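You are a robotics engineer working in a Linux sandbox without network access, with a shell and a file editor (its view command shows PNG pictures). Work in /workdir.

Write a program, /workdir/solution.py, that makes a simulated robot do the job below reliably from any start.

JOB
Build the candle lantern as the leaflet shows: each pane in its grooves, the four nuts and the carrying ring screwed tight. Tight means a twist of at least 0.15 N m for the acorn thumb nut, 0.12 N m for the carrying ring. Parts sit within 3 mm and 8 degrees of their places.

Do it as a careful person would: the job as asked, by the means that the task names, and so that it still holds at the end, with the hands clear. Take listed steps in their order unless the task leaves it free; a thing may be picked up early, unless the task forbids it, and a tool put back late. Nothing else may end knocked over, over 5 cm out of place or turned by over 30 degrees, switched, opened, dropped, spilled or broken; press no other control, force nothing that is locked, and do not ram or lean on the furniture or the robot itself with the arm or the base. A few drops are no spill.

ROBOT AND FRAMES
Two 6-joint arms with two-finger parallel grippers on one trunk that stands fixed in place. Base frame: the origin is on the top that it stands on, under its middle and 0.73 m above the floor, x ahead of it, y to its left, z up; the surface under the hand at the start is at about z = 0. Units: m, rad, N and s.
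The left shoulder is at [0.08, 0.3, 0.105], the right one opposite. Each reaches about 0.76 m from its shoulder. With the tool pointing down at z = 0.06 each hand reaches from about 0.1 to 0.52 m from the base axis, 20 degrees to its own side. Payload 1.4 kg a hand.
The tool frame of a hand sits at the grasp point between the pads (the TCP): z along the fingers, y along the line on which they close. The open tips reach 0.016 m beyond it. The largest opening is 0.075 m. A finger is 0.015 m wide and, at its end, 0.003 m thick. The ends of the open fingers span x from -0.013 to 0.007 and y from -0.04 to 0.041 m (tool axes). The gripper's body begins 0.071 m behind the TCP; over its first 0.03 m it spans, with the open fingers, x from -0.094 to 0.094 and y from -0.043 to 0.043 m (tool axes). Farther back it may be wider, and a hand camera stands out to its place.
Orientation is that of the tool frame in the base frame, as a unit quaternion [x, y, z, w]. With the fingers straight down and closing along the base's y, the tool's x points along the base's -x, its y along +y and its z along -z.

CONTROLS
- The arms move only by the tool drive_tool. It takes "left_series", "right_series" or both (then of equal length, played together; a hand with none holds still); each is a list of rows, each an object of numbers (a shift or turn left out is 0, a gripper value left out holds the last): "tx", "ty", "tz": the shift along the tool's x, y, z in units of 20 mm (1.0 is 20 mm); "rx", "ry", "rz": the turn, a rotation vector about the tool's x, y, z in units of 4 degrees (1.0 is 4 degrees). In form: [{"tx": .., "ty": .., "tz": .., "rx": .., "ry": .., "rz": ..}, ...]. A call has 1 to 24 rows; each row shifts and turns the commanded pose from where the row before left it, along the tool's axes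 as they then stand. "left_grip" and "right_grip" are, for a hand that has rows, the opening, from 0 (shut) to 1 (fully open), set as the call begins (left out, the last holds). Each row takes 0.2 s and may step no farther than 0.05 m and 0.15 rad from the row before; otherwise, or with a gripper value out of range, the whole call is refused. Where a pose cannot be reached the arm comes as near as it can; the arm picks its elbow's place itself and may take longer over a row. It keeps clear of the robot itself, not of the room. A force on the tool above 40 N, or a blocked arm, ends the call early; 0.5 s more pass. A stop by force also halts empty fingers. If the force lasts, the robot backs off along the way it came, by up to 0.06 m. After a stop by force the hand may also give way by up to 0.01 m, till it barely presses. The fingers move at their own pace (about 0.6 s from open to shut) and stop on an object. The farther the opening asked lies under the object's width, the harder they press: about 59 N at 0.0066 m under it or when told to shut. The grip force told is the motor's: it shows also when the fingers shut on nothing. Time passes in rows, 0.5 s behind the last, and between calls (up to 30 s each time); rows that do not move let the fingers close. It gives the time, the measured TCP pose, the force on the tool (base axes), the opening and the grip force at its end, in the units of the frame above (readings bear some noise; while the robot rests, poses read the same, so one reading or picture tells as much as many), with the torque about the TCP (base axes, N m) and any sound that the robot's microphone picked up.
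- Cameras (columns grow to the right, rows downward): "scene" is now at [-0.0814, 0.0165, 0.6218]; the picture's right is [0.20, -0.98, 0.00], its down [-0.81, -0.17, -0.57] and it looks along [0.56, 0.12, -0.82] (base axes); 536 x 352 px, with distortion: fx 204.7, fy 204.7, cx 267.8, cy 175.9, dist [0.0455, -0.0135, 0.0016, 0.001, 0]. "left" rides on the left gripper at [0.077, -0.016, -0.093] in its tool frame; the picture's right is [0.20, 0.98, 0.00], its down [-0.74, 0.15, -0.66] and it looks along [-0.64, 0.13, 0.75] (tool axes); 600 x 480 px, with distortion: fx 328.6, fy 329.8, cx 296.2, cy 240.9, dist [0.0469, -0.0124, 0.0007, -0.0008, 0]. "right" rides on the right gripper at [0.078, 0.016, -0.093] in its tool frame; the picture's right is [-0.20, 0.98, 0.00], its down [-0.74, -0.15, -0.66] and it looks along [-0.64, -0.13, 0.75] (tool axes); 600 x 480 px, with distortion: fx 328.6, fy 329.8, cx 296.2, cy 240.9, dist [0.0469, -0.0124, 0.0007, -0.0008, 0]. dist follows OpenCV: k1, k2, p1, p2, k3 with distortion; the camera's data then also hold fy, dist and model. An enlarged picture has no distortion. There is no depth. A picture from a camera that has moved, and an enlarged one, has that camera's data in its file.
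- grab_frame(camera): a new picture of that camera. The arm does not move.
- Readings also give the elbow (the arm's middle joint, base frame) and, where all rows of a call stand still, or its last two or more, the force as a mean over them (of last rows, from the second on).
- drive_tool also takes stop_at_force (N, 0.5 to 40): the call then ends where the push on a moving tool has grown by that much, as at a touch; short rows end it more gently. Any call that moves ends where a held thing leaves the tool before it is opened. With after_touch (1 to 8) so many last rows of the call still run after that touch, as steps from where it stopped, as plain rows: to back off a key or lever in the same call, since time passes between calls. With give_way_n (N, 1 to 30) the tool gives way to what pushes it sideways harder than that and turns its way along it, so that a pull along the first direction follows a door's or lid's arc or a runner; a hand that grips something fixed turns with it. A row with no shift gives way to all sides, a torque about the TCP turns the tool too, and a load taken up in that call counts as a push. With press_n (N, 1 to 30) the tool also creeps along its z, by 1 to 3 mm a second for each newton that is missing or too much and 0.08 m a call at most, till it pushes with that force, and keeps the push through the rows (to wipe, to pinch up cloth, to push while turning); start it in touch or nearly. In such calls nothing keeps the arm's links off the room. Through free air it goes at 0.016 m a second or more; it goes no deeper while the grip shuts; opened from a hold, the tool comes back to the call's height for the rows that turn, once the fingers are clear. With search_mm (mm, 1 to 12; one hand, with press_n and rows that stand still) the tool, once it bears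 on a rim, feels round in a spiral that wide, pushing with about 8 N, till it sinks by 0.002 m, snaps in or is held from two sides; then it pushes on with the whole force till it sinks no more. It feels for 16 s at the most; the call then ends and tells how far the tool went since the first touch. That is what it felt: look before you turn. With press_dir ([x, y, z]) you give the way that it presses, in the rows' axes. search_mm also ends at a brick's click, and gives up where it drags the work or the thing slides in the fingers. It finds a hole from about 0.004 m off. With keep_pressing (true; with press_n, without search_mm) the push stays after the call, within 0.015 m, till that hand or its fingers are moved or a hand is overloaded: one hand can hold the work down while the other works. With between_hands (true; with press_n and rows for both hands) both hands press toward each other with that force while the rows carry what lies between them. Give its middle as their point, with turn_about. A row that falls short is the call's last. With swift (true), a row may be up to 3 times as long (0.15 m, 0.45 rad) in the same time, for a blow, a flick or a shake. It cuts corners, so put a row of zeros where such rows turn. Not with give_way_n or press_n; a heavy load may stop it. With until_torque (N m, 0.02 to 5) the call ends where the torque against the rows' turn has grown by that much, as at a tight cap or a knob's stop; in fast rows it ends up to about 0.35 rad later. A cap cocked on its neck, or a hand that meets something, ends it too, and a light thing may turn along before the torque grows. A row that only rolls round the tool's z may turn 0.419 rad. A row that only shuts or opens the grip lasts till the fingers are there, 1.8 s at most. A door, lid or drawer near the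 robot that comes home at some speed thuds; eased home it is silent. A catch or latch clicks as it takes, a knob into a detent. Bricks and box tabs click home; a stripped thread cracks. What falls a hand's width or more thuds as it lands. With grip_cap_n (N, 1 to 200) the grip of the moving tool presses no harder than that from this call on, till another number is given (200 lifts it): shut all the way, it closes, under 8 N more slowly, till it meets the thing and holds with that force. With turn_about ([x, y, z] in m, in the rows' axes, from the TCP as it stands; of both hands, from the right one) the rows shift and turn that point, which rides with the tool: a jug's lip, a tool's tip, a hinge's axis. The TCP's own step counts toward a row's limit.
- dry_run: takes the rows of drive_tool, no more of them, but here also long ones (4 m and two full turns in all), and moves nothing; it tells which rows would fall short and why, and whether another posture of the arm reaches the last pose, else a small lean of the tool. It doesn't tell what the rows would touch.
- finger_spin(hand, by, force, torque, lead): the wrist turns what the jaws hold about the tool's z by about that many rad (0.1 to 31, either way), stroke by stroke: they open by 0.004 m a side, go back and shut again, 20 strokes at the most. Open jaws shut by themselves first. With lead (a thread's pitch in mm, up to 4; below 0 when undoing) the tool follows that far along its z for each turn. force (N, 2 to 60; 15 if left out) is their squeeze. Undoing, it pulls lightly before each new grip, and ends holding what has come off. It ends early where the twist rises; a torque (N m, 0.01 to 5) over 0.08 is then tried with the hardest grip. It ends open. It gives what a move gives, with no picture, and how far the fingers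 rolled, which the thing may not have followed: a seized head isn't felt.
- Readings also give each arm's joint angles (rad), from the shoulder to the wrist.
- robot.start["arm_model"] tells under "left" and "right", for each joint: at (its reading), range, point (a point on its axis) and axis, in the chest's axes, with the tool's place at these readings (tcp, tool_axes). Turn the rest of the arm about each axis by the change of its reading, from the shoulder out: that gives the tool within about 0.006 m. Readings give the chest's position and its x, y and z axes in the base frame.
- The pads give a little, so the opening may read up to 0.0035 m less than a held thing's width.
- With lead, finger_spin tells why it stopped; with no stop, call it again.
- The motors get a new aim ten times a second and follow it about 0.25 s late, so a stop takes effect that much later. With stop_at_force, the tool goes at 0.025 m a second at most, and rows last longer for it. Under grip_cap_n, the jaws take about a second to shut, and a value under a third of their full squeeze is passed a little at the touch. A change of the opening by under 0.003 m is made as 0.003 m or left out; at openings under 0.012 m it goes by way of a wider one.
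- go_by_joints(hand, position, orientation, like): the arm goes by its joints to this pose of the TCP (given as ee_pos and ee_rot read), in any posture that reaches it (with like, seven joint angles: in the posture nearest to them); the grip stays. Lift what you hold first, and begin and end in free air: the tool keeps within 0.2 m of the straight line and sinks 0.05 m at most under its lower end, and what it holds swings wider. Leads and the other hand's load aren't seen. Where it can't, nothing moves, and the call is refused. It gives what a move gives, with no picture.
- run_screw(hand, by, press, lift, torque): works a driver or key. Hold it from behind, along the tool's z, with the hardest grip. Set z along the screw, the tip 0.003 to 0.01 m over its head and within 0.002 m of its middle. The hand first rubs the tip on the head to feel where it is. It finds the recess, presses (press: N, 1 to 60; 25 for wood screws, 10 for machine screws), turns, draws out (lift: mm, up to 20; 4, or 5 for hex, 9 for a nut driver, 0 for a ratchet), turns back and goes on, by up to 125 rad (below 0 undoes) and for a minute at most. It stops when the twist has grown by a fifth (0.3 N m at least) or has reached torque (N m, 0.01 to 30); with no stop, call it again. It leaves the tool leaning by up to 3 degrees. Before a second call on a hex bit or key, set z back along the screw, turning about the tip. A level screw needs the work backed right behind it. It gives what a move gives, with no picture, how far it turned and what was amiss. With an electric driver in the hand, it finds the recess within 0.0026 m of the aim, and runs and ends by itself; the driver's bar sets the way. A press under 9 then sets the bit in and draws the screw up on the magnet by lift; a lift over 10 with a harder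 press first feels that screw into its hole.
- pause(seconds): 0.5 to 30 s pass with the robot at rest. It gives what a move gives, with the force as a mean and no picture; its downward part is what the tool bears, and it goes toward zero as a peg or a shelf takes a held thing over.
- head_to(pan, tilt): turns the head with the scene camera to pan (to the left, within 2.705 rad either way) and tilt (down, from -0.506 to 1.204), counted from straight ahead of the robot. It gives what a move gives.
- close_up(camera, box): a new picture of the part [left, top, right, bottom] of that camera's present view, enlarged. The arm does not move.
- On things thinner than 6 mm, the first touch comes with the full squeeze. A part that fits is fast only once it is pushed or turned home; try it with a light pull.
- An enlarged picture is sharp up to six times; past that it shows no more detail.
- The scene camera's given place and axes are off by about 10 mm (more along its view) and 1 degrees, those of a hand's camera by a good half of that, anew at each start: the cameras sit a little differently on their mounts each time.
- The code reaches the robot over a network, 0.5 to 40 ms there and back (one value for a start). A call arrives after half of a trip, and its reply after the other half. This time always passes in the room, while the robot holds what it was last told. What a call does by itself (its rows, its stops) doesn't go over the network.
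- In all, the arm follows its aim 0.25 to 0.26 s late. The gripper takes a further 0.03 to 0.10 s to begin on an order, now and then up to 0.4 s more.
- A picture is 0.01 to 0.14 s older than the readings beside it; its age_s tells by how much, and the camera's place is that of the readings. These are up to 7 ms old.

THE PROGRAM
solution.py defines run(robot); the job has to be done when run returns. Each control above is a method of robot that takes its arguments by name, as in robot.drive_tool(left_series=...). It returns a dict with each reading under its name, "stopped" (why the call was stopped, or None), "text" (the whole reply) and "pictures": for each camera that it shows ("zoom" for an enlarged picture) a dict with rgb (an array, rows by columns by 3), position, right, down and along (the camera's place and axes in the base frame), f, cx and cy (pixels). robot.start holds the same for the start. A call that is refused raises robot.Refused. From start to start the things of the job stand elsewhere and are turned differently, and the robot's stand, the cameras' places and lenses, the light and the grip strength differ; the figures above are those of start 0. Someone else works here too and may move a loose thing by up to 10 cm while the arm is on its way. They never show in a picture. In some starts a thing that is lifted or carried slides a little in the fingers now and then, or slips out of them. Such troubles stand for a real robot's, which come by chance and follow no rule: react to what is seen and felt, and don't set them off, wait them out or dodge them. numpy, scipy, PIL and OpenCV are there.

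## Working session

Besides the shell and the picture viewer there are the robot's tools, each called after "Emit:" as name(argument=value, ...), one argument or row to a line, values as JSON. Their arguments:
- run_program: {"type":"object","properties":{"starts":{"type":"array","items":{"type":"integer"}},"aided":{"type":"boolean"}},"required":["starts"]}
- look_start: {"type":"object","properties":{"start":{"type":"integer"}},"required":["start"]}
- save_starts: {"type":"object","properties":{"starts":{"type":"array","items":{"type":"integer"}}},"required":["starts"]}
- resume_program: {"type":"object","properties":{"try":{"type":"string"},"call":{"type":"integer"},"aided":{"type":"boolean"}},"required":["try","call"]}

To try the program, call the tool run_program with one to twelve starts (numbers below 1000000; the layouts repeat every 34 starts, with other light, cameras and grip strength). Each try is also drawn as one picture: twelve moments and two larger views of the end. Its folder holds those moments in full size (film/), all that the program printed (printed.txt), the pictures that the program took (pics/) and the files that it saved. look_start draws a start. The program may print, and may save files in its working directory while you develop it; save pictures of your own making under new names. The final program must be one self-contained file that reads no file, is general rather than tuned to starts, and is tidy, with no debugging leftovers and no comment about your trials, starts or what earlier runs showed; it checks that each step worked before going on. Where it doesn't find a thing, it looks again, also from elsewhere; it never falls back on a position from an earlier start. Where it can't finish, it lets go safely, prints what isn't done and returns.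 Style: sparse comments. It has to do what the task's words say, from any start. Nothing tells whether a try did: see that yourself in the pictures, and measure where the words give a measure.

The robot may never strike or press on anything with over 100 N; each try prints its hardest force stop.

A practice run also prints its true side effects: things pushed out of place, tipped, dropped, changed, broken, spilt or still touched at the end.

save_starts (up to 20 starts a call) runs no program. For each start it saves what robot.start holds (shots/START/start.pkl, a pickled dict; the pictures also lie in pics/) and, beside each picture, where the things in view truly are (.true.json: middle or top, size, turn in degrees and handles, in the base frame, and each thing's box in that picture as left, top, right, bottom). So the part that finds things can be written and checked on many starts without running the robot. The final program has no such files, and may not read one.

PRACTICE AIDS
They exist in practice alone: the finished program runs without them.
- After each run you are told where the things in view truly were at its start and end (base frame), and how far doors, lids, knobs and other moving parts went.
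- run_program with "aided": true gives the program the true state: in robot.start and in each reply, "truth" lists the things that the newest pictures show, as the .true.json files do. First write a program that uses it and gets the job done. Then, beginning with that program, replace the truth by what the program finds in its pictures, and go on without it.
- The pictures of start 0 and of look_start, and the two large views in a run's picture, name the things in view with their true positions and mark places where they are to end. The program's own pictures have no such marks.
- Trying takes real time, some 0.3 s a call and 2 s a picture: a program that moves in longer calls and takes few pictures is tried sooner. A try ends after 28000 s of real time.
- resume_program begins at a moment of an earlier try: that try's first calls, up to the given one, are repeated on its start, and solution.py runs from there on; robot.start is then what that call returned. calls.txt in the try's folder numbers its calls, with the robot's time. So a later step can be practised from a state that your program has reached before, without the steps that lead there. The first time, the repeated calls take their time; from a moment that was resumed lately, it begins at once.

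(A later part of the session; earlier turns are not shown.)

```bash
cd /workdir; cat src/20_shapes.py src/35_kin.py
```

```text
# ------------------------------------------------------------------ shapes

NOTHING, DARK, BRASS, COPPER, STEEL, SILVER, WAX, AMBER, WOOD, PAPER = range(10)
MAX_PLANES = 14
FAR = 0.025

ROD_AT, ROD_TOP, FLOOR, RIM = 0.052, 0.157, 0.018, 0.022
POST_HALF, POST_LENGTH = 0.01, 0.125
PANE_HALF, PANE_HEIGHT = 0.0465, 0.123
ROOF_PLATE, ROOF_CAP, STUD_TOP = 0.003, 0.061, 0.073
CUP_FLOOR, CUP_TOP, PEG_TOP, CANDLE_HEIGHT = 0.02, 0.036, 0.028, 0.064
HOOP_AT, HOOP_RADIUS, HOOP_HALF = 0.036, 0.021, 0.0045
EAVES = FLOOR + POST_LENGTH
SEAT_HEIGHT = {"nut": EAVES + ROOF_PLATE, "ring": EAVES + ROOF_CAP}
SLOTS = [shift(0, y, 0.006) for y in (-0.063, -0.021, 0.021, 0.063)]
CORNERS = turn(Z, degrees(0, 270, 90)) @ shift(-ROD_AT, -ROD_AT)
SIDES = turn(Z, degrees(0, 270, 90)) @ shift(0, -ROD_AT)


class Shape:
    """Convex solids, the edges that can form their outline, and surface points."""

    def __init__(self, spacing=0.004, creased=False):
        self.spacing, self.creased = spacing, creased
        self.edges = np.zeros((0, 13))
        self.cones = []
        self.planes = np.zeros((0, MAX_PLANES, 4))
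        self.stuff = np.zeros(0, int)
        self.hulls = []
        self.cloud = np.zeros((0, 3))

    def solid(self, corners, stuff, outline=True, cloud=True):
        corners = np.asarray(corners, float)
        hull = ConvexHull(corners)
        planes = hull.equations[np.unique(hull.equations.round(5) + 0.0, axis=0, return_index=True)[1]]
        self.planes = np.r_[self.planes, [planes[np.arange(MAX_PLANES) % len(planes)]]]
        self.stuff = np.r_[self.stuff, stuff]
        self.hulls.append(corners)
        for i, j in zip(*np.nonzero(hull.neighbors > np.arange(len(hull.simplices))[:, None])):
            n1, n2 = hull.equations[i, :3], hull.equations[hull.neighbors[i, j], :3]
            if outline and n1 @ n2 < 0.999:
                self.line(*corners[np.delete(hull.simplices[i], j)], n1, n2, stuff)
        for a, b, c in corners[hull.simplices] if cloud else ():
            a, b, c = min(((a, b, c), (b, c, a), (c, a, b)), key=lambda p: -norm(p[1] - p[2]))
            s, t = grid(*(np.linspace(0, 1, int(norm(p - a) / 0.011) + 2) for p in (b, c)))
            self.cloud = np.r_[self.cloud, (a + np.outer(s, b - a) + np.outer(t, c - a))[s + t < 1.001]]
        self.cloud = np.unique(self.cloud.round(4), axis=0)
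        return self

    def box(self, xs, ys, zs, stuff, **options):
        return self.solid(list(itertools.product(xs, ys, zs)), stuff, **options)

    def line(self, a, b, n1, n2, stuff):
        count = max(2, int(norm(b - a) / self.spacing))
        t = (np.arange(count) + 0.5) / count
        rest = np.tile(np.r_[unit(b - a), n1, n2, stuff], (count, 1))
        self.edges = np.r_[self.edges, np.c_[a + np.outer(t, b - a), rest]]

    def lathe(self, profile, stuff, T=np.eye(4), outline=True, hollow=False):
        """A turned body; the profile is (radius, height) in mm, with the material on its left."""
        p = np.array(profile, float) * MM
        step = np.diff(p, axis=0)
        normal = unit(np.c_[step[:, 1], -step[:, 0]])

        def circle(r, z, count):
            a = 2 * PI * np.arange(count) / count
            return np.c_[r * np.cos(a), r * np.sin(a), np.full(count, z)]

        for (r0, z0), (r1, z1), n in zip(p, p[1:], normal):
            if z1 > z0 and not hollow:
                self.solid(apply(T, np.r_[circle(r0, z0, 12), circle(r1, z1, 12)]), stuff, False, False)
            if z1 > z0 and outline:
                self.cones.append((T, r0, z0, r1, z1, n, stuff))
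            for t in np.linspace(0, 1, int(np.hypot(r1 - r0, z1 - z0) / 0.008) + 2)[1:]:
                r = r0 + t * (r1 - r0)
                self.cloud = np.r_[self.cloud, apply(T, circle(r, z0 + t * (z1 - z0), int(r * 700) + 3))]
        for (r, z), n1, n2 in zip(p[1:], normal, normal[1:]):
            if outline and n1[0] * n2[1] - n1[1] * n2[0] > 0:
                count = max(12, int(2 * PI * r / self.spacing))
                parts = [np.cross([0, 0, 1], circle(1, 0, count)), circle(*n1, count), circle(*n2, count)]
                rows = [apply(T, circle(r, z, count))] + [v @ T[:3, :3].T for v in parts] + [np.full(count, stuff)]
                self.edges = np.r_[self.edges, np.column_stack(rows)]
        return self

    def outline(self, eye):
        """Rows of point, tangent, outward direction and material (none for a crease), as seen from the eye."""
        e = self.edges
        facing = np.array([np.sum(unit(eye - e[:, :3]) * e[:, k:k + 3], 1) for k in (6, 9)])
        crease = self.creased & (facing > 0.1).all(0)
        rows = [np.c_[e[:, :6], e[:, 6:9] + e[:, 9:12], e[:, 12] * ~crease][crease | (facing.prod(0) < 0)]]
        for T, r0, z0, r1, z1, n, stuff in self.cones:
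            x, y, z = T[:3, :3].T @ (eye - T[:3, 3])
            cosine = (n[0] * r0 + n[1] * (z0 - z)) / (n[0] * np.hypot(x, y) + 1e-9)
            count = int(np.hypot(r1 - r0, z1 - z0) / self.spacing + 0.6)
            if abs(cosine) < 1 and count:
                t = np.tile((np.arange(count) + 0.5) / count, 2)
                a = np.arctan2(y, x) + np.repeat([-1, 1], count) * np.arccos(cosine)
                r, c, s, one = r0 + t * (r1 - r0), np.cos(a), np.sin(a), np.ones(2 * count)
                along = unit(np.c_[(r1 - r0) * c, (r1 - r0) * s, (z1 - z0) * one])
                out = np.c_[n[0] * c, n[0] * s, n[1] * one]
                point = apply(T, np.c_[r * c, r * s, z0 + t * (z1 - z0)])
                rows.append(np.c_[point, along @ T[:3, :3].T, out @ T[:3, :3].T, stuff * one])
        return np.vstack(rows)

    def corners(self):
        points = np.vstack(self.hulls)
        return points[ConvexHull(points).vertices]

    def core(self):
        """The middle of the largest solid of the main material."""
        main = [hull for hull, stuff in zip(self.hulls, self.stuff) if stuff == self.stuff[0]]
        return max(main, key=lambda hull: ConvexHull(hull).volume).mean(0)

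    def field(self):
        low, high = self.corners.min(0) - FAR - 0.003, self.corners.max(0) + FAR + 0.003
        cell = (np.prod(high - low) / 4e5) ** (1 / 3)
        x, y, z = np.meshgrid(*(np.arange(a, b + cell, cell, np.float32) for a, b in zip(low, high)),
                              indexing="ij", sparse=True)
        values = FAR
        for planes in self.planes.astype(np.float32):
            heights = (a * x + b * y + (c * z + d) for a, b, c, d in np.unique(planes, axis=0))
            values = np.minimum(values, functools.reduce(np.maximum, heights))
        return low, cell, values.astype(np.float16)

    def distance(self, points):
        low, cell, values = self.field
        index = np.clip(np.rint((points - low) / cell).astype(np.int32), 0, np.array(values.shape, np.int32) - 1)
        return values[index[..., 0], index[..., 1], index[..., 2]].astype(float)

    def nearest(self, poses, points):
        """For each pose of the shape, its distance from the points, up to FAR."""
        centre = (self.corners.min(0) + self.corners.max(0)) / 2
        radius = norm(self.corners - centre).max() + FAR
        out = np.full(len(poses), FAR)
        for first in range(0, len(poses), 150):
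            T = poses[first:first + 150]
            centres = T[:, :3, :3] @ centre + T[:, :3, 3]
            near = points[np.all((points > centres.min(0) - radius) & (points < centres.max(0) + radius), 1)]
            i, j = np.nonzero(cdist(centres, near, "sqeuclidean") < radius ** 2)
            if len(i):
                local = np.einsum("kji,kj->ki", T[i, :3, :3], near[j] - T[i, :3, 3])
                starts = np.flatnonzero(np.diff(i, prepend=-1))
                out[first + i[starts]] = np.minimum.reduceat(self.distance(local), starts)
        return out


def base_shape():
    s = Shape(0.005).box((-0.0658, 0.0658), (-0.0658, 0.0658), (0.01, RIM), DARK)
    s.lathe([(4, 18), (4, 26), (2.8, 28), (0, 28)], DARK, outline=False)
    for T in CORNERS:
        s.spacing = 0.008
        s.lathe([(2.75, 18), (2.75, 144)], STEEL, T)
        s.spacing = 0.002
        s.lathe([(2.95, 144), (2.95, 155.8), (1.75, 157), (0, 157)], SILVER, T)
    return s


def post_shape(grooved):
    s = Shape(0.003, creased=True).box((-POST_HALF, POST_HALF), (-POST_HALF, POST_HALF), (0, POST_LENGTH), DARK)
    if grooved:
        s.edges = s.edges[(s.edges[:, :2].max(1) < 0.0099) | (abs(s.edges[:, :2]).min(1) > 0.003)]
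        notch = np.array([(10, -2.5, 0), (5, -2.5, 0), (5, 2.5, 0), (10, 2.5, 0)]) * MM
        bore = apply(turn(Z, degrees(0, 360, 60)), [(0.0036, 0, 0)])[:, 0]
        for z, up in ((0, (0, 0, -1)), (POST_LENGTH, (0, 0, 1))):
            for corners in (notch, notch[:, [Y, X, Z]], bore):
                for a, b in zip(corners + [0, 0, z], corners[1:] + [0, 0, z]):
                    s.line(a, b, up, up, DARK)
        s.spacing = 0.006
        for a in np.r_[notch[::3], notch[::3, [Y, X, Z]]]:
            s.line(a, a + [0, 0, POST_LENGTH], *[np.rint(a / POST_HALF)] * 2, DARK)
    return s


def roof_shape():
    s = Shape().box((-0.066, 0.066), (-0.066, 0.066), (0, ROOF_PLATE), COPPER)
    s.lathe([(49, 3), (17.2, 36), (17.2, 58), (20, 58), (20, 61), (0, 61)], COPPER)
    s.spacing = 0.002
    return s.lathe([(2.8, 61), (2.8, 72), (1.8, 73), (0, 73)], SILVER)


def ring_shape():
    s = Shape(0.002).lathe([(0, 0), (13, 0), (13, 12), (7, 18), (0, 18)], DARK)
    hoop = shift(z=HOOP_AT) @ turn(X, PI / 2)
    s.lathe([(18, -4.5), (21, -4.5), (21, 4.5), (15.5, 4.5), (15.5, -4.5), (18, -4.5)], DARK, hoop, hollow=True)
    for k in range(8):
        corners = [(r * np.cos(a), r * np.sin(a), z) for r in (0.016, 0.021) for a in (k * PI / 4, (k + 1) * PI / 4)
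                   for z in (-HOOP_HALF, HOOP_HALF)]
        s.solid(apply(hoop, corners), DARK, False, False)
    return s


def finger_shape(side):
    """The pad lies at y = 0. Each level gives z, the x of the two edges and the thickness."""
    levels = np.array([(16, 4.8, -5.8, 2.3), (14, 5.7, -7.8, 2.6), (6, 5.9, -15.3, 3.9), (-12, 6.1, -28.6, 6.8),
                       (-24, 6.3, -36.6, 11.4), (-55, 6.3, -90, 28), (-71, 6.3, -95, 28)]) * MM
    s = Shape(0.0015)
    for pair in zip(levels, levels[1:]):
        s.solid([(x, side * (y + 0.00033), z) for z, *xs, thick in pair for x in xs for y in (0, thick)], DARK)
    z, lengthwise = s.edges[:, 2], abs(s.edges[:, 5]) > 0.3
    s.edges = s.edges[(lengthwise | (z > 0.0159)) & (z > -0.023)]
    return s


def plain(*boxes):
    s = Shape()
    for box in boxes:
        s.box(*(np.array(box).reshape(3, 2) * MM), DARK, outline=False)
    return s


def strut(s, a, b, half):
    corners = [np.add(end, d) for end in (a, b) for d in itertools.product((-half, half), repeat=3)]
    return s.solid(corners, DARK, outline=False)


def hand_shape(side):
    s = plain((-94, 7, -43, 43, -90, -71), (-94, -70, -20, 20, -110, -90))
    s.lathe([(30, -196), (30, -90)], DARK, shift(-0.044), outline=False)
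    camera = 0.083, -0.017 * side, -0.104
    return strut(strut(s, camera, camera, 0.016), (-0.02, 0, -0.118), (0.07, -0.015 * side, -0.108), 0.005)


FINGERS = {side: finger_shape(side) for side in (1, -1)}
HANDS = {side: hand_shape(side) for side in (1, -1)}
ARM_LINKS = {1: plain((-32, 32, -38, 38, 25, 298)),
             2: plain((-90, -30, -36, 36, -20, 277), (-60, 34, -48, 48, -34, 34)),
             3: plain((-35, 35, -40, 40, -35, 40), (-90, 40, -35, 35, 40, 108))}
PEDESTAL = plain((-45, 50, -48, 48, -105, 35), (-38, 38, -112, 112, -105, -100))
# The mast and the pedestal with the margins that the controller keeps from them.
MAST = strut(Shape(), (-0.012, 0, 0.01), (-0.13, 0, 0.62), 0.048)
FENCE = plain((-53, 58, -58, 58, -105, 42), (-58, 58, -132, 132, -105, -68))
SHAPES = {
    "base": base_shape(),
    "socket": Shape(0.002).lathe([(0, 0), (13, 0), (13, 17), (27, 17), (27, 20), (21, 20), (21, 36), (0, 36)], BRASS),
    "candle": Shape(0.003).lathe([(0, 0), (15.6, 0), (17.4, 2), (17.4, 62), (15.6, 64), (0, 64)], WAX)
    .lathe([(1, 64), (1, 72)], DARK, outline=False),
    "post": post_shape(False),
    "grooved post": post_shape(True),
    "pane": Shape().box((-PANE_HALF, PANE_HALF), (-0.0015, 0.0015), (0, PANE_HEIGHT), AMBER),
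    "rack": Shape(0.006).box((-0.06, 0.06), (-0.085, 0.085), (0, 0.03), WOOD),
    "roof": roof_shape(),
    "nut": Shape(0.0012).lathe([(0, 0), (9.1, 0), (9.1, 5), (11.03, 7.6), (11.03, 19.3), (6.3, 26), (2.5, 28.6),
                                (0, 28.8)], BRASS),
    "ring": ring_shape(),
}
# -------------------------------------------------------------- kinematics

JOINT_AXES = Z, Y, Y, Y, X, Z
LINKS = shift(0.02), shift(z=0.2641), shift(-0.06, 0, 0.245), shift(z=0.0741), np.eye(4), shift(0.044, 0, 0.1662)
SHOULDER = {side: shift(0.06, 0.3 * side, 0.105) for side in (1, -1)}
LIMITS = {side: np.array([sorted((-3.019 * side, 2.583 * side)), (-1.536, 2.059), (0.035, 3.054), (-1.536, 1.536),
                          (-1.536, 1.536), (-2.059, 2.059)]).T for side in (1, -1)}


def chain(side, q):
    """The frames of the six joints and of the tool."""
    T, frames = SHOULDER[side], []
    for k, (axis, link) in enumerate(zip(JOINT_AXES, LINKS)):
        frames.append(T @ turn(axis, q[..., k]))
        T = frames[-1] @ link
    return frames + [T]


def joints_for(side, T):
    """Joint angles for tool poses; a pose beyond reach gets a stretched elbow."""
    wrist = (T @ inv(LINKS[5]))[..., :3, 3] - SHOULDER[side][:3, 3]
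    q1 = np.arctan2(wrist[..., 1], wrist[..., 0])
    M = turn(Z, -q1) @ T
    pitch = (np.arctan2(M[..., 0, 2], M[..., 2, 2]) + 1) % (2 * PI) - 1
    out = np.hypot(wrist[..., 0], wrist[..., 1]) - 0.02 - 0.0741 * np.sin(pitch)
    up = wrist[..., 2] - 0.0741 * np.cos(pitch)
    a, b = 0.2641, np.hypot(0.06, 0.245)
    bend = np.arccos(np.clip((out ** 2 + up ** 2 - a * a - b * b) / (2 * a * b), -1, 1))
    q2 = np.arctan2(out, up) - np.arctan2(b * np.sin(bend), a + b * np.cos(bend))
    q3 = bend + np.arctan2(0.06, 0.245)
    return np.stack([q1, q2, q3, pitch - q2 - q3, -np.arcsin(np.clip(M[..., 1, 2], -1, 1)),
                     np.arctan2(M[..., 1, 0], M[..., 1, 1])], -1)


def slack(side, q):
    """How far the joints are from their limits and the arm from being stretched or leaning far back."""
    low, high = LIMITS[side]
    return np.minimum(np.minimum(q - low, high - q).min(-1), np.minimum(q[..., 2] - 0.6, q[..., 1] + 0.85))
```

```bash
cd /workdir; cat src/70_handle.py
```

```text
# ---------------------------------------------------------- handling parts

HOVER = 0.045
HAND_DOUBT = spread(0.8, 0.8, 0.8, 0.17, 0.17, 0.17)


class Hold:
    """The ways to hold one kind of part: poses of the tool in the part's frame. Spare grips serve where those fail."""

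    def __init__(self, grips, symmetry, width, gap, force, play, spare=()):
        grips, spare = np.reshape(grips, (-1, 4, 4)), np.reshape(spare, (-1, 4, 4))
        self.grips, self.usual = np.r_[grips, spare], np.arange(len(grips) + len(spare)) < len(grips)
        self.symmetry = symmetry.reshape(-1, 4, 4)
        self.width, self.gap, self.force, self.play = np.multiply(width, MM), gap * MM, force, play

    def allows(self, ways, spare=False):
        """Which of these ways of the tool, one for each grip, point downward enough and close level."""
        _, slant, rise = np.moveaxis(ways[..., 0, Z, :3], -1, 0)
        level = (abs(slant) < np.where(self.usual, 0.15, 0.4)) | (self.width.min() < 0.005)
        return level & (-rise > np.cos(np.where(self.usual, 57 * DEG, 80 * DEG))) & (self.usual | spare)


def pinch(heights, tilts, depth, offsets=(0,)):
    """Tool poses that put the point at each height of the part this far beyond the TCP (mm)."""
    height, tilt, offset = grid(heights, tilts, offsets)
    return shift(offset * MM, 0, height * MM) @ tool(0, tilt) @ shift(z=-depth * MM)


def hoop_pinch(tilts):
    return shift(z=HOOP_AT) @ pinch([0], tilts, 3) @ shift(0.004)


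def skew_pinch(height, depth, skews, tilts=np.outer((1, -1), (58, 74, 90, 115)) * DEG):
    """Grips that are also askew to the part's axis; unless tilts are given, on a toppled part."""
    return (shift(z=height * MM) @ turn(X, np.array(skews) * DEG)[:, None] @ pinch([0], tilts, depth)).reshape(-1, 4, 4)


def either_end(length):
    return np.array([np.eye(4), shift(z=length) @ turn(X, PI)])


USUAL_PLAY = spread(1.5, 0.4, 1.5, 0.7, 2, 0.7)
INWARD = degrees(-50, -10, 10)
HOLDS = {
    "socket": Hold(pinch([30.5], degrees(0, 50, 5), 8), ROUND, 42, 52, 25, USUAL_PLAY, pinch([30.5], INWARD, 8)),
    "candle": Hold(pinch([54], degrees(0, 55, 5), 5), ROUND, 35, 46, 25, USUAL_PLAY,
                   np.r_[pinch([54], INWARD, 5), skew_pinch(46, 6, (0, 30, -30))]),
    "post": Hold(FOUR_WAYS[:, None] @ pinch([98, 113], degrees(-112, 112, 8), 10),
                 turn(Z, PI / 4) @ either_end(POST_LENGTH) @ turn(Z, -PI / 4), 20, 32, 50, spread(1, 0.3, 1, 0.5, 1.5, 0.5)),
    "pane": Hold(pinch([100, 110], degrees(-50, 55, 5), 2, [0, 15]), TWO_WAYS[:, None] @ either_end(PANE_HEIGHT),
                 3, 18, 59, spread(1.5, 0.3, 1.5, 0.5, 1.5, 0.7), pinch([65, 80], degrees(-60, -40, 10), 2, [38])),
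    "roof": Hold(ROUND[:6, None] @ pinch([59.5], degrees(0, 50, 5), 0), FOUR_WAYS, 40, 54, 59, spread(1.5, 0.4, 1.5, 0.7, 3, 0.7)),
    "nut": Hold(pinch([15], degrees(0, 50, 5), 7), ROUND, (22, 28), 32, 35, USUAL_PLAY,
                np.r_[pinch([15], INWARD[1:], 7), skew_pinch(14, 9.5, (0, 35, -35, 90)), skew_pinch(15, 7, (20, -20), degrees(0, 45, 15))]),
    "ring": Hold(FOUR_WAYS[:2, None] @ hoop_pinch(degrees(0, 55, 5)), TWO_WAYS, (9, 42), 56, 40, USUAL_PLAY,
                 np.r_[hoop_pinch(INWARD), pinch([53], degrees(-45, 45, 15), 5), turn(Z, PI / 2) @ skew_pinch(36, 11.5, (0,))]),
}
PASSED_BY_HAND = "post", "pane"
# A nut in a flat grip is set down on the rim of its foot, from where it rights itself.
TIPPED_NUT = toppled("nut", 16)[0]
# Far out, the fingers meet a pane in the rack only at a slant. It swings into line with them as it leaves its slot.
SLANTS, SLANT_AT, SLANT_FORCE = np.array([6, 12, 18, 25, 33, 42]) * DEG, shift(z=0.11), 10


def stacked(poses, top, step=0.015):
    """The poses on the way up from each pose."""
    return above(poses[..., None, :, :], np.linspace(0, top, int(top / step) + 2))


def backed(poses, distance):
    return poses @ shift(z=-distance)


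def tool_ways(name, poses, top, turns):
    """For each pose of a part and each grip, the tool's poses on the way up and through the turns."""
    tools = poses[:, None, None] @ turns @ HOLDS[name].grips[:, None]
    return stacked(tools, top, 0.025).reshape(tools.shape[:2] + (-1, 4, 4))


def righted(pose):
    return flat(*pose[:2, 3], yaw_of(pose)) if np.isclose(pose[Z, Z], TIPPED_NUT[Z, Z]) else pose


def opening(part, slant=0):
    return min(HOLDS[part.name].gap + 0.01 * is_toppled(part) + 0.027 * np.tan(slant), OPEN)


def way_in(part):
    """Fingers come down on a part, but along their own line to a pane that leans."""
    return backed if part.name == "pane" and abs(part.pose[Z, Y]) > 0.15 else above


def eased(arm, poses, below=0, share=1):
    """The tool poses, pitched outward about a point this far below them where the wrist is near its limit."""
    q = arm.joints(poses)
    pivot = flat(poses[..., 0, 3], poses[..., 1, 3], q[..., 0], poses[..., 2, 3] - below)
    return pivot @ turn(Y, -share * np.clip(1.1 * (q[..., 3] - 1.35), 0, 0.5)) @ inv(pivot) @ poses


def comfort(side, q):
    """How comfortably the joints follow each way: below 0.2 not at all, 1 well."""
    score = np.minimum(slack(side, q).min(-1) / 0.3, 1.5)
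    return np.where(abs(np.diff(q, axis=-2)).max((-1, -2), initial=0) > 1, -1, score)


class Choice:
    """For each grip of a part: how easy it is for an arm at the best of some poses, and that pose."""

    def __init__(self, arm, ease, poses):
        self.arm, self.ease, self.poses = arm, ease.max(0), poses[ease.argmax(0)]


def best_ease(choices):
    return max(choice.ease.max() for choice in choices)


def common_grip(firsts, lasts):
    """The ease, the choices and the grip with which one arm best does both."""
    plans = []
    for first, last in zip(firsts, lasts):
        ease = np.minimum(np.minimum(first.ease, last.ease), 1) + 0.05 * last.ease * (first.ease > 0.2)
        plans.append((ease.max(), first, last, ease.argmax()))
    return max(plans, key=lambda plan: plan[0])


class Handler(Scout):
    """Picks parts up, passes them on and sets them down."""

    def ease(self, arm, ways, gap, ignore):
        """The comfort of each way, lowered where room is short or where a try has failed."""
        q = arm.joints(ways)
        score = comfort(arm.side, q)
        good = score > 0.2
        score[~good] = 0
        if good.any():
            room = arm.clearance(q[good].reshape(-1, 6), self.obstacles(arm, ignore, False), gap, headroom=0.008)
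            room = room.reshape(good.sum(), -1).min(1) / 0.012
            score[good] = 0.9 * np.minimum(score[good], room) + 0.05 * (score[good] + room)
        for goal in self.shunned:
            near = norm(norm((ways - goal) * (0.03, 0.03, 0.06, 1))).min(-1) < 0.03
            score[near] = np.minimum(score[near], np.clip(0.6 * score[near], 0.25, 0.6))
        return score

    def choices(self, part, poses, top=None, turns=STILL, slant=0):
        """The choice of each arm for lifting the part from these poses, or for keeping it upright up to the top."""
        hold, choices, fallen = HOLDS[part.name], [], part.name in self.lost
        skew = abs(hold.grips[:, Z, Y])
        for arm in self.arms:
            ways = tool_ways(part.name, poses, top or HOVER, turns)
            if not top:
                ways[:, :, -1] = eased(arm, ways[:, :, -1])
            if not top and way_in(part) is backed:
                ways = np.concatenate([backed(ways[:, :, :1], np.array([0, HOVER / 2, HOVER, 0])), ways], 2)
            ease, allowed = np.zeros(ways.shape[:2]), hold.allows(ways, fallen or not (top or part.name == "pane"))
            ease[allowed] = self.ease(arm, ways[allowed], opening(part, slant), [part])
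            ease = np.where(hold.usual, ease, np.minimum(ease, 0.25 + 0.15 * fallen + 0.1 * ease - 0.15 * skew))
            if slant:
                ease = np.minimum(ease, 0.55 + 0.05 * ease - 0.3 * slant) * (hold.grips[:, Z, 3] >= SLANT_AT[Z, 3])
            choices.append(Choice(arm, ease * ((skew < 0.1) | (not top)), poses))
        return choices

    def locate(self, arm, part, doubt):
        """Finds a part anew with the hand's camera; the doubt about its place is in mm."""
        points, holder = cloud_of([part]), self.other(arm)
        views = [arm.camera.look(around(points, 3 * doubt * MM))]
        free = {holder.grasp: HOLDS[part.name].play} if holder.load is part else {part: freedom(part, doubt, 3)}
        if holder.load is part and doubt > 3:
            views.append(holder.camera.look(points))
        fit = Fit(views, [[part]], {**free, arm.hand: doubt * HAND_DOUBT}, self.bodies())
        log("locate", part.name, fit.quality(part), *map(mmdeg, (fit.scales @ fit.x).reshape(-1, 6)), fit=fit)
        if fit.quality(part, view=views[0]) < 0.55:
            fit.undo()
            raise Lost(part)
        arm.trust()
        return views[0]

    def reach(self, arm, goal, gap=None):
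        """Travels to a tool pose, sending the other arm away if it is near."""
        other, self.goal = self.other(arm), goal
        if not other.load and norm(cloud_of(other.bodies) - goal[:3, 3]).min() < 0.3:
            self.park(other)
        self.travel(arm, arm.joints(goal), gap)

    def approach(self, arm, part, grip, gap, away=above):
        """Brings the open fingers around the part by sight; tells whether they got there."""
        hover = away(part.pose @ grip, HOVER)
        self.reach(arm, eased(arm, hover) if away is above else hover, gap)
        for doubt in (4, 2):
            self.locate(arm, part, doubt)
            arm.settle(away(part.pose @ grip, 0.028), 0.0015)
        arm.glide(part.pose @ grip)
        log("near grip", mmdeg(to_twist(inv(part.pose @ grip) @ arm.hand.pose)))
        if norm((part.pose @ grip - arm.hand.pose)[:3, 3]) < 0.008:
            arm.settle(part.pose @ grip, 0.0012, 2)
        log("at grip", mmdeg(to_twist(inv(part.pose @ grip) @ arm.hand.pose)))
        return norm((part.pose @ grip - arm.hand.pose)[:3, 3]) < 0.005

    def pick(self, arm, part, grip, away=above, slant=0):
        if not (self.approach(arm, part, grip, opening(part, slant), away) and self.close_on(arm, part, slant)):
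            arm.grip(opening(part, slant))
            arm.glide(away(arm.commanded, HOVER))
            raise Lost(part, "was missed by the fingers")

    def close_on(self, arm, part, slant):
        hold = HOLDS[part.name]
        arm.grip(0, SLANT_FORCE if slant else hold.force)
        log("gripped", part.name, arm.gap * 1000, arm.squeeze, slant / DEG, arm.force)
        if arm.gap < 0.0008 or np.all(abs(arm.gap + 0.0015 - hold.width) > 0.0035 + 0.04 * slant):
            return False
        part.attach(arm.grasp)
        part.T = shift(y=-apply(part.T, part.shape.core)[Y]) @ part.T
        arm.load, arm.held_gap = part, min(arm.gap, hold.width.max())
        return True

    def let_go(self, arm):
        arm.grip(HOLDS[arm.unload().name].gap)

    def rise(self, arm, height, pace=0.4):
        """Goes straight up as far as the arm can, by this height at most."""
        way = stacked(arm.commanded, height, 0.005)
        way = way[np.cumprod(slack(arm.side, arm.joints(inv(arm.fix) @ way) + arm.lag) > 0.03, dtype=bool)]
        if len(way) > 1:
            arm.follow(way, pace)

    def take(self, choice, k, part):
        """Picks up a resting part with the k-th grip, tilting it on the way up if the wrist needs that."""
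        arm, hold = choice.arm, HOLDS[part.name]
        if arm.load is part:
            return arm
        part.put(min(part.pose @ hold.symmetry, key=lambda pose: np.sum(abs(pose - choice.poses[k]))))
        lean, swing = inv(part.pose) @ choice.poses[k], (part.pose - choice.poses[k])[:3, 3] * (1, 1, 0)
        slant = round(lean_of(lean), 3)
        self.pick(arm, part, lean @ hold.grips[k], way_in(part), slant)
        heights = np.linspace(0, 0.14, 29)
        way = shift(*np.outer(swing, ramp(heights, 0.02, 0.05))) @ above(arm.commanded, heights)
        way = eased(arm, way, arm.commanded[2, 3], ramp(heights, 0.026, HOVER))
        good = (self.ease(arm, way[:, None], arm.gap, ()) > 0.2) | (heights < 0.031)
        arm.follow(way[np.cumprod(good, dtype=bool)], 0.15 if slant else 0.4)
        if slant:
            part.T = inv(hold.grips[k])
            log("drawn", arm.gap * 1000, arm.squeeze, arm.force, good.sum())
            arm.grip(0, hold.force)
        return arm

    def free_spots(self, part, taken=np.zeros((0, 3))):
        """Places on the table where the part keeps well away from everything, and from these points."""
        spots = table_grid(0.025)
        spots = spots[(abs(spots[:, X] - 0.31) < 0.2) & (abs(spots[:, Y]) < 0.46)]
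        others = [f for f in self.things if f is not part] + [self.mast] + [arm.pedestal for arm in self.arms]
        points = np.r_[cloud_of(others)[::3], taken]
        room = (cdist(spots[:, :2], points[:, :2]) - 0.3 * np.minimum(points[:, Z], 0.15)).min(1)
        size = norm((apply(part.pose, part.shape.corners) - centre(part))[:, :2]).max()
        return spots[room > min(size + 0.03, np.sort(room)[-10])]

    def resting_poses(self, part, grip, spots):
        """Some poses in which a part can be set down with this grip."""
        if part.name == "pane":
            slots = empty_slots(self.loose("rack")[0], [f for f in self.loose("pane") if f is not part])
            return (slots[:, None] @ HOLDS["pane"].symmetry).reshape(-1, 4, 4)
        rests = [TIPPED_NUT if part.name == "nut" and -grip[Z, Z] < np.cos(47 * DEG) else RESTS[part.name][0]]
        rests += [T for T in TOPPLED.get(part.name, ()) if part.name in self.lost][:1]
        rests = [max(T @ ROUND, key=lambda rest: -(rest @ grip)[2, 2]) for T in rests]
        rests = [shift(*-apply(T, part.shape.core)[:2]) @ T for T in rests]
        x, y, _ = self.rng.choice(spots, 200).T
        return flat(x, y, self.rng.uniform(-PI, PI, len(x))) @ self.rng.choice(rests, len(x))

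    def relocate(self, part, least=0.2, lasts=None, taken=np.zeros((0, 3))):
        """Moves a part to a free spot from where it can go on to one of the last choices, if that is easy enough."""
        hold, spots, options = HOLDS[part.name], self.free_spots(part, taken), []
        grips, places, enough = (8, 60, 0.4) if is_toppled(part) else (3, 8, 0.8)
        for first in self.beginnings(part):
            for k in np.argsort(-first.ease)[:min(grips, np.sum(first.ease > least))]:
                poses = self.resting_poses(part, hold.grips[k], spots)
                ease = self.ease(first.arm, stacked(poses @ hold.grips[k], HOVER, 0.025), hold.gap, [part])
                rating = np.minimum(ease, min(first.ease[k], 1)) - 0.6 * norm((poses[:, :2, 3] - (0.3, 0)) * (1, 0.5))
                rating += 0.4 * poses[:, Z, Z] - 0.3 * poses[:, X, Z] * is_toppled(part)
                options += [(rating[i], first, k, poses[i]) for i in np.argsort(-rating)[:places] if ease[i] > least]
        best, plan = least, None
        for _, first, k, pose in sorted(options, key=lambda option: -option[0])[:150]:
            onward = common_grip(self.choices(part, righted(pose) @ hold.symmetry), lasts)[0] if lasts else 1
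            if onward > best:
                best, plan = onward, (first, k, pose)
            if plan and best > (enough * min(1, best_ease(lasts)) if lasts else 0):
                break
        log("relocate", part.name, best, plan and plan[2][:2, 3])
        if plan:
            first, k, pose = plan
            self.set_down(self.take(first, k, part), pose)
        return plan is not None

    def set_down(self, arm, pose):
        part = arm.load
        self.reach(arm, self.hand_for(arm, above(pose, HOVER)))
        arm.settle(self.hand_for(arm, above(pose, 0.008)), 0.001)
        arm.glide(self.hand_for(arm, above(pose, -0.002)), 0.1)
        self.let_go(arm)
        part.put(righted(pose))
        self.rise(arm, HOVER)

    def lay_down(self, arm):
        """Lowers a held part onto any free spot, as flat as the arm can hold it there."""
        part, (x, y, _) = arm.load, self.rng.choice(self.free_spots(arm.load), 1500).T
        heading, tilt, roll = self.rng.uniform((-PI, 0, -2), (PI, 1.5, 2), (len(x), 3)).T
        poses = shift(x, y) @ tool(heading, tilt) @ turn(Z, roll) @ arm.grasp.T @ part.T
        poses = above(poses, -apply(poses, part.shape.corners)[..., Z].min(1))
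        ease = self.ease(arm, stacked(self.hand_for(arm, poses), HOVER, 0.025), HOLDS[part.name].gap, [part])
        self.set_down(arm, poses[np.argmin(apply(poses, part.shape.core[None])[:, 0, Z] + (ease < 0.2))])

    def regain(self, arm):
        """Finds out how far a held part has turned in the fingers."""
        part, fits = arm.load, []
        views = [camera.look(around(cloud_of([part]), 0.04)) for camera in (self.head, arm.camera)]
        for arm.grasp.T in arm.grasp.T @ turn(Y, np.array([0, 1, -1, 2, -2, 3, -3, 4, -4, 0]) * 14 * DEG):
            fits.append(Fit(views, [[part]], {arm.grasp: 4 * HOLDS[part.name].play, arm.hand: 2 * HAND_DOUBT}, self.bodies(), [1]))
            fits[-1].undo()
        fit = max(fits, key=lambda fit: min(fit.quality(part), fit.quality(part, view=views[0]) + 0.2))
        if fit.quality(part) > max(0.55, fits[0].quality(part) + 0.05) or fit.quality(part) > 0.7:
            fit.move(fit.x)
            fit.undo(arm.hand)
        log("regain", part.name, np.array([[f.quality(part, view=v) for f in fits] for v in views]), mmdeg(to_twist(arm.grasp.T)), fit=fit, views=views)

    def meeting(self, giver, part, grip, wishes):
        """The best way to pass on a part held with this grip: rating, giver's pose, symmetry and taker's grip."""
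        taker, hold = self.other(giver), HOLDS[part.name]
        way, k = grid(np.arange(len(hold.symmetry)), np.flatnonzero(wishes > 0.2))
        grips = inv(grip) @ hold.symmetry[way] @ hold.grips[k]
        points = np.vstack([apply(T, shape.cloud) for T, shape, _ in gripper(giver.side, np.eye(4), hold.gap)])
        room = np.min([shape.nearest(T, points) for T, shape, _ in gripper(taker.side, grips, hold.gap)], 0)
        worth = np.minimum(np.minimum(wishes[k], 1), (room - 0.006) / 0.012)
        best = np.argsort(-worth - 0.2 * self.rng.random(len(k)))[:min(30, np.sum(worth > 0.2))]
        x, y, z, pitch, yaw, roll = self.rng.uniform((0.22, -0.15, 0.2, 0.6, -1.2, -1.7), (0.48, 0.15, 0.42, 2.9, 1.2, 1.7), (1200, 6)).T
        hands = flat(x, y, np.arctan2(y - 0.3 * giver.side, x - 0.06), z) @ turn(Y, pitch) @ turn(X, yaw) @ turn(Z, roll)
        ease = np.minimum(*(slack(giver.side, giver.joints(backed(hands, d))) for d in (0, HOVER))) / 0.3
        hands, ease = hands[ease > 0.5], ease[ease > 0.5, None]
        for d in (0, HOVER):
            ease = np.minimum(ease, slack(taker.side, joints_for(taker.side, backed(hands[:, None] @ grips[best], d))) / 0.4)
        rating = np.minimum(ease, worth[best]) + 0.1 * (np.minimum(ease, 1.5) + worth[best] - 2)
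        things = cloud_of([f for f in self.things if f is not part] + [self.mast])
        for i, j in zip(*np.unravel_index(np.argsort(-rating, None)[:min(40, np.sum(rating > 0.15))], rating.shape)):
            q = giver.joints(backed(hands[i], np.array([0, HOVER])))
            links = np.vstack([apply(giver.frames(q[0])[n], shape.cloud) for n, shape in ARM_LINKS.items()])
            others = taker.joints(backed(hands[i] @ grips[best[j]], np.array([0, HOVER])))
            if (giver.clearance(q, things, hold.gap, (part.shape, inv(grip))).min() > 0.02
                    and taker.clearance(others, np.r_[things, links], hold.gap).min() > 0.02):
                return rating[i, j], hands[i], hold.symmetry[way[best[j]]], k[best[j]]
        return 0, None, None, None

    def passes(self, part, firsts, lasts):
        """The best plan with one or two hand-overs: rating, first choice and grip, meetings and last choice."""
        hold, best = HOLDS[part.name], (0,)
        outward = np.clip(-hold.grips[:, 2, 2] / 0.7, 0, 1) * hold.usual
        tries = [(min(a.ease[k], b.ease.max(), 1) * (0.5 if a.arm is b.arm else 1), a, k, b)
                 for a in firsts for b in lasts for k in np.flatnonzero(a.ease > 0.2)]
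        tries.sort(key=lambda t: -t[0] - 0.3 * outward[t[2]] - 3 * hold.grips[t[2], 2, 3])
        for limit, first, k, last in tries[:30]:
            if 0.75 * limit < best[0]:
                continue
            arm, grip, meetings = first.arm, k, []
            for wishes in [outward, last.ease][first.arm is not last.arm:]:
                rating, *meeting, grip = self.meeting(arm, part, hold.grips[grip], wishes)
                limit, arm = min(limit, rating), self.other(arm)
                if limit <= best[0]:
                    break
                meetings.append((*meeting, grip))
            else:
                best = limit, first, k, meetings, last
        return best

    def hand_over(self, giver, hand, way, k):
        taker, part = self.other(giver), giver.load
        self.reach(giver, hand)
        part.T = part.T @ way
        self.pick(taker, part, HOLDS[part.name].grips[k], backed)
        self.let_go(giver)
        giver.glide(backed(giver.commanded, HOVER), 0.5)
        return taker

    def beginnings(self, part):
        """The choice of each arm for picking the part up; a part that is in hand stays as it is."""
        hold = HOLDS[part.name]
        if part.parent not in [arm.grasp for arm in self.arms]:
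            options = [self.choices(part, part.pose @ hold.symmetry)]
            for slant in SLANTS if part.name == "pane" and way_in(part) is above else ():
                if best_ease(options[-1]) > 0.33:
                    break
                leans = SLANT_AT @ turn(X, np.array([slant, -slant])) @ inv(SLANT_AT)
                options.append(self.choices(part, (part.pose @ hold.symmetry[:, None] @ leans).reshape(-1, 4, 4), slant=slant))
            return max(options, key=best_ease)
        off = norm(to_twist(part.parent.T @ part.T @ hold.symmetry[:, None] @ hold.grips) * REACH)
        way = off.min(1).argmin()
        part.T, part.parent.T = part.parent.T @ part.T @ hold.symmetry[way], np.eye(4)
        return [Choice(arm, 1.0 * (off[[way]] == off.min()) * (arm.load is part), STILL) for arm in self.arms]

    def fetch(self, part, seats, top, turns=STILL):
        """Brings the part to this height over one of its seats, which are given in the base's frame."""
        self.examine(part)
        firsts = self.beginnings(part)
        lasts = self.choices(part, self.base.pose @ seats, top, turns)
        ease, first, last, k = common_grip(firsts, lasts)
        possible = min(best_ease(firsts), best_ease(lasts))
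        log("plan", part.name, ease, first.arm.name, [c.ease.max().round(2) for c in firsts + lasts])
        meetings = []
        awkward = ease < np.clip(0.5 * possible, 0.2, 0.5)
        if awkward and part.name in PASSED_BY_HAND:
            plan = self.passes(part, firsts, lasts)
            log("passes", plan[0])
            if plan[0] > max(ease, 0):
                ease, first, k, meetings, last = plan
        elif awkward and self.relocate(part, max(1.3 * ease, 0.2), lasts):
            return self.fetch(part, seats, top, turns)
        if ease < 0.2:
            self.relocate(part)
            raise Lost(part, "cannot be brought to its place")
        arm = self.take(first, k, part)
        for hand, way, k in meetings:
            arm = self.hand_over(arm, hand, way, k)
        seat = inv(self.base.pose) @ last.poses[k]
        self.reach(arm, self.hand_for(arm, self.base.pose @ above(seat, top)))
        return arm, seat

    def hand_for(self, arm, pose):
        """The tool pose that puts the held part at this pose."""
        return pose @ inv(arm.grasp.T @ arm.load.T)
```

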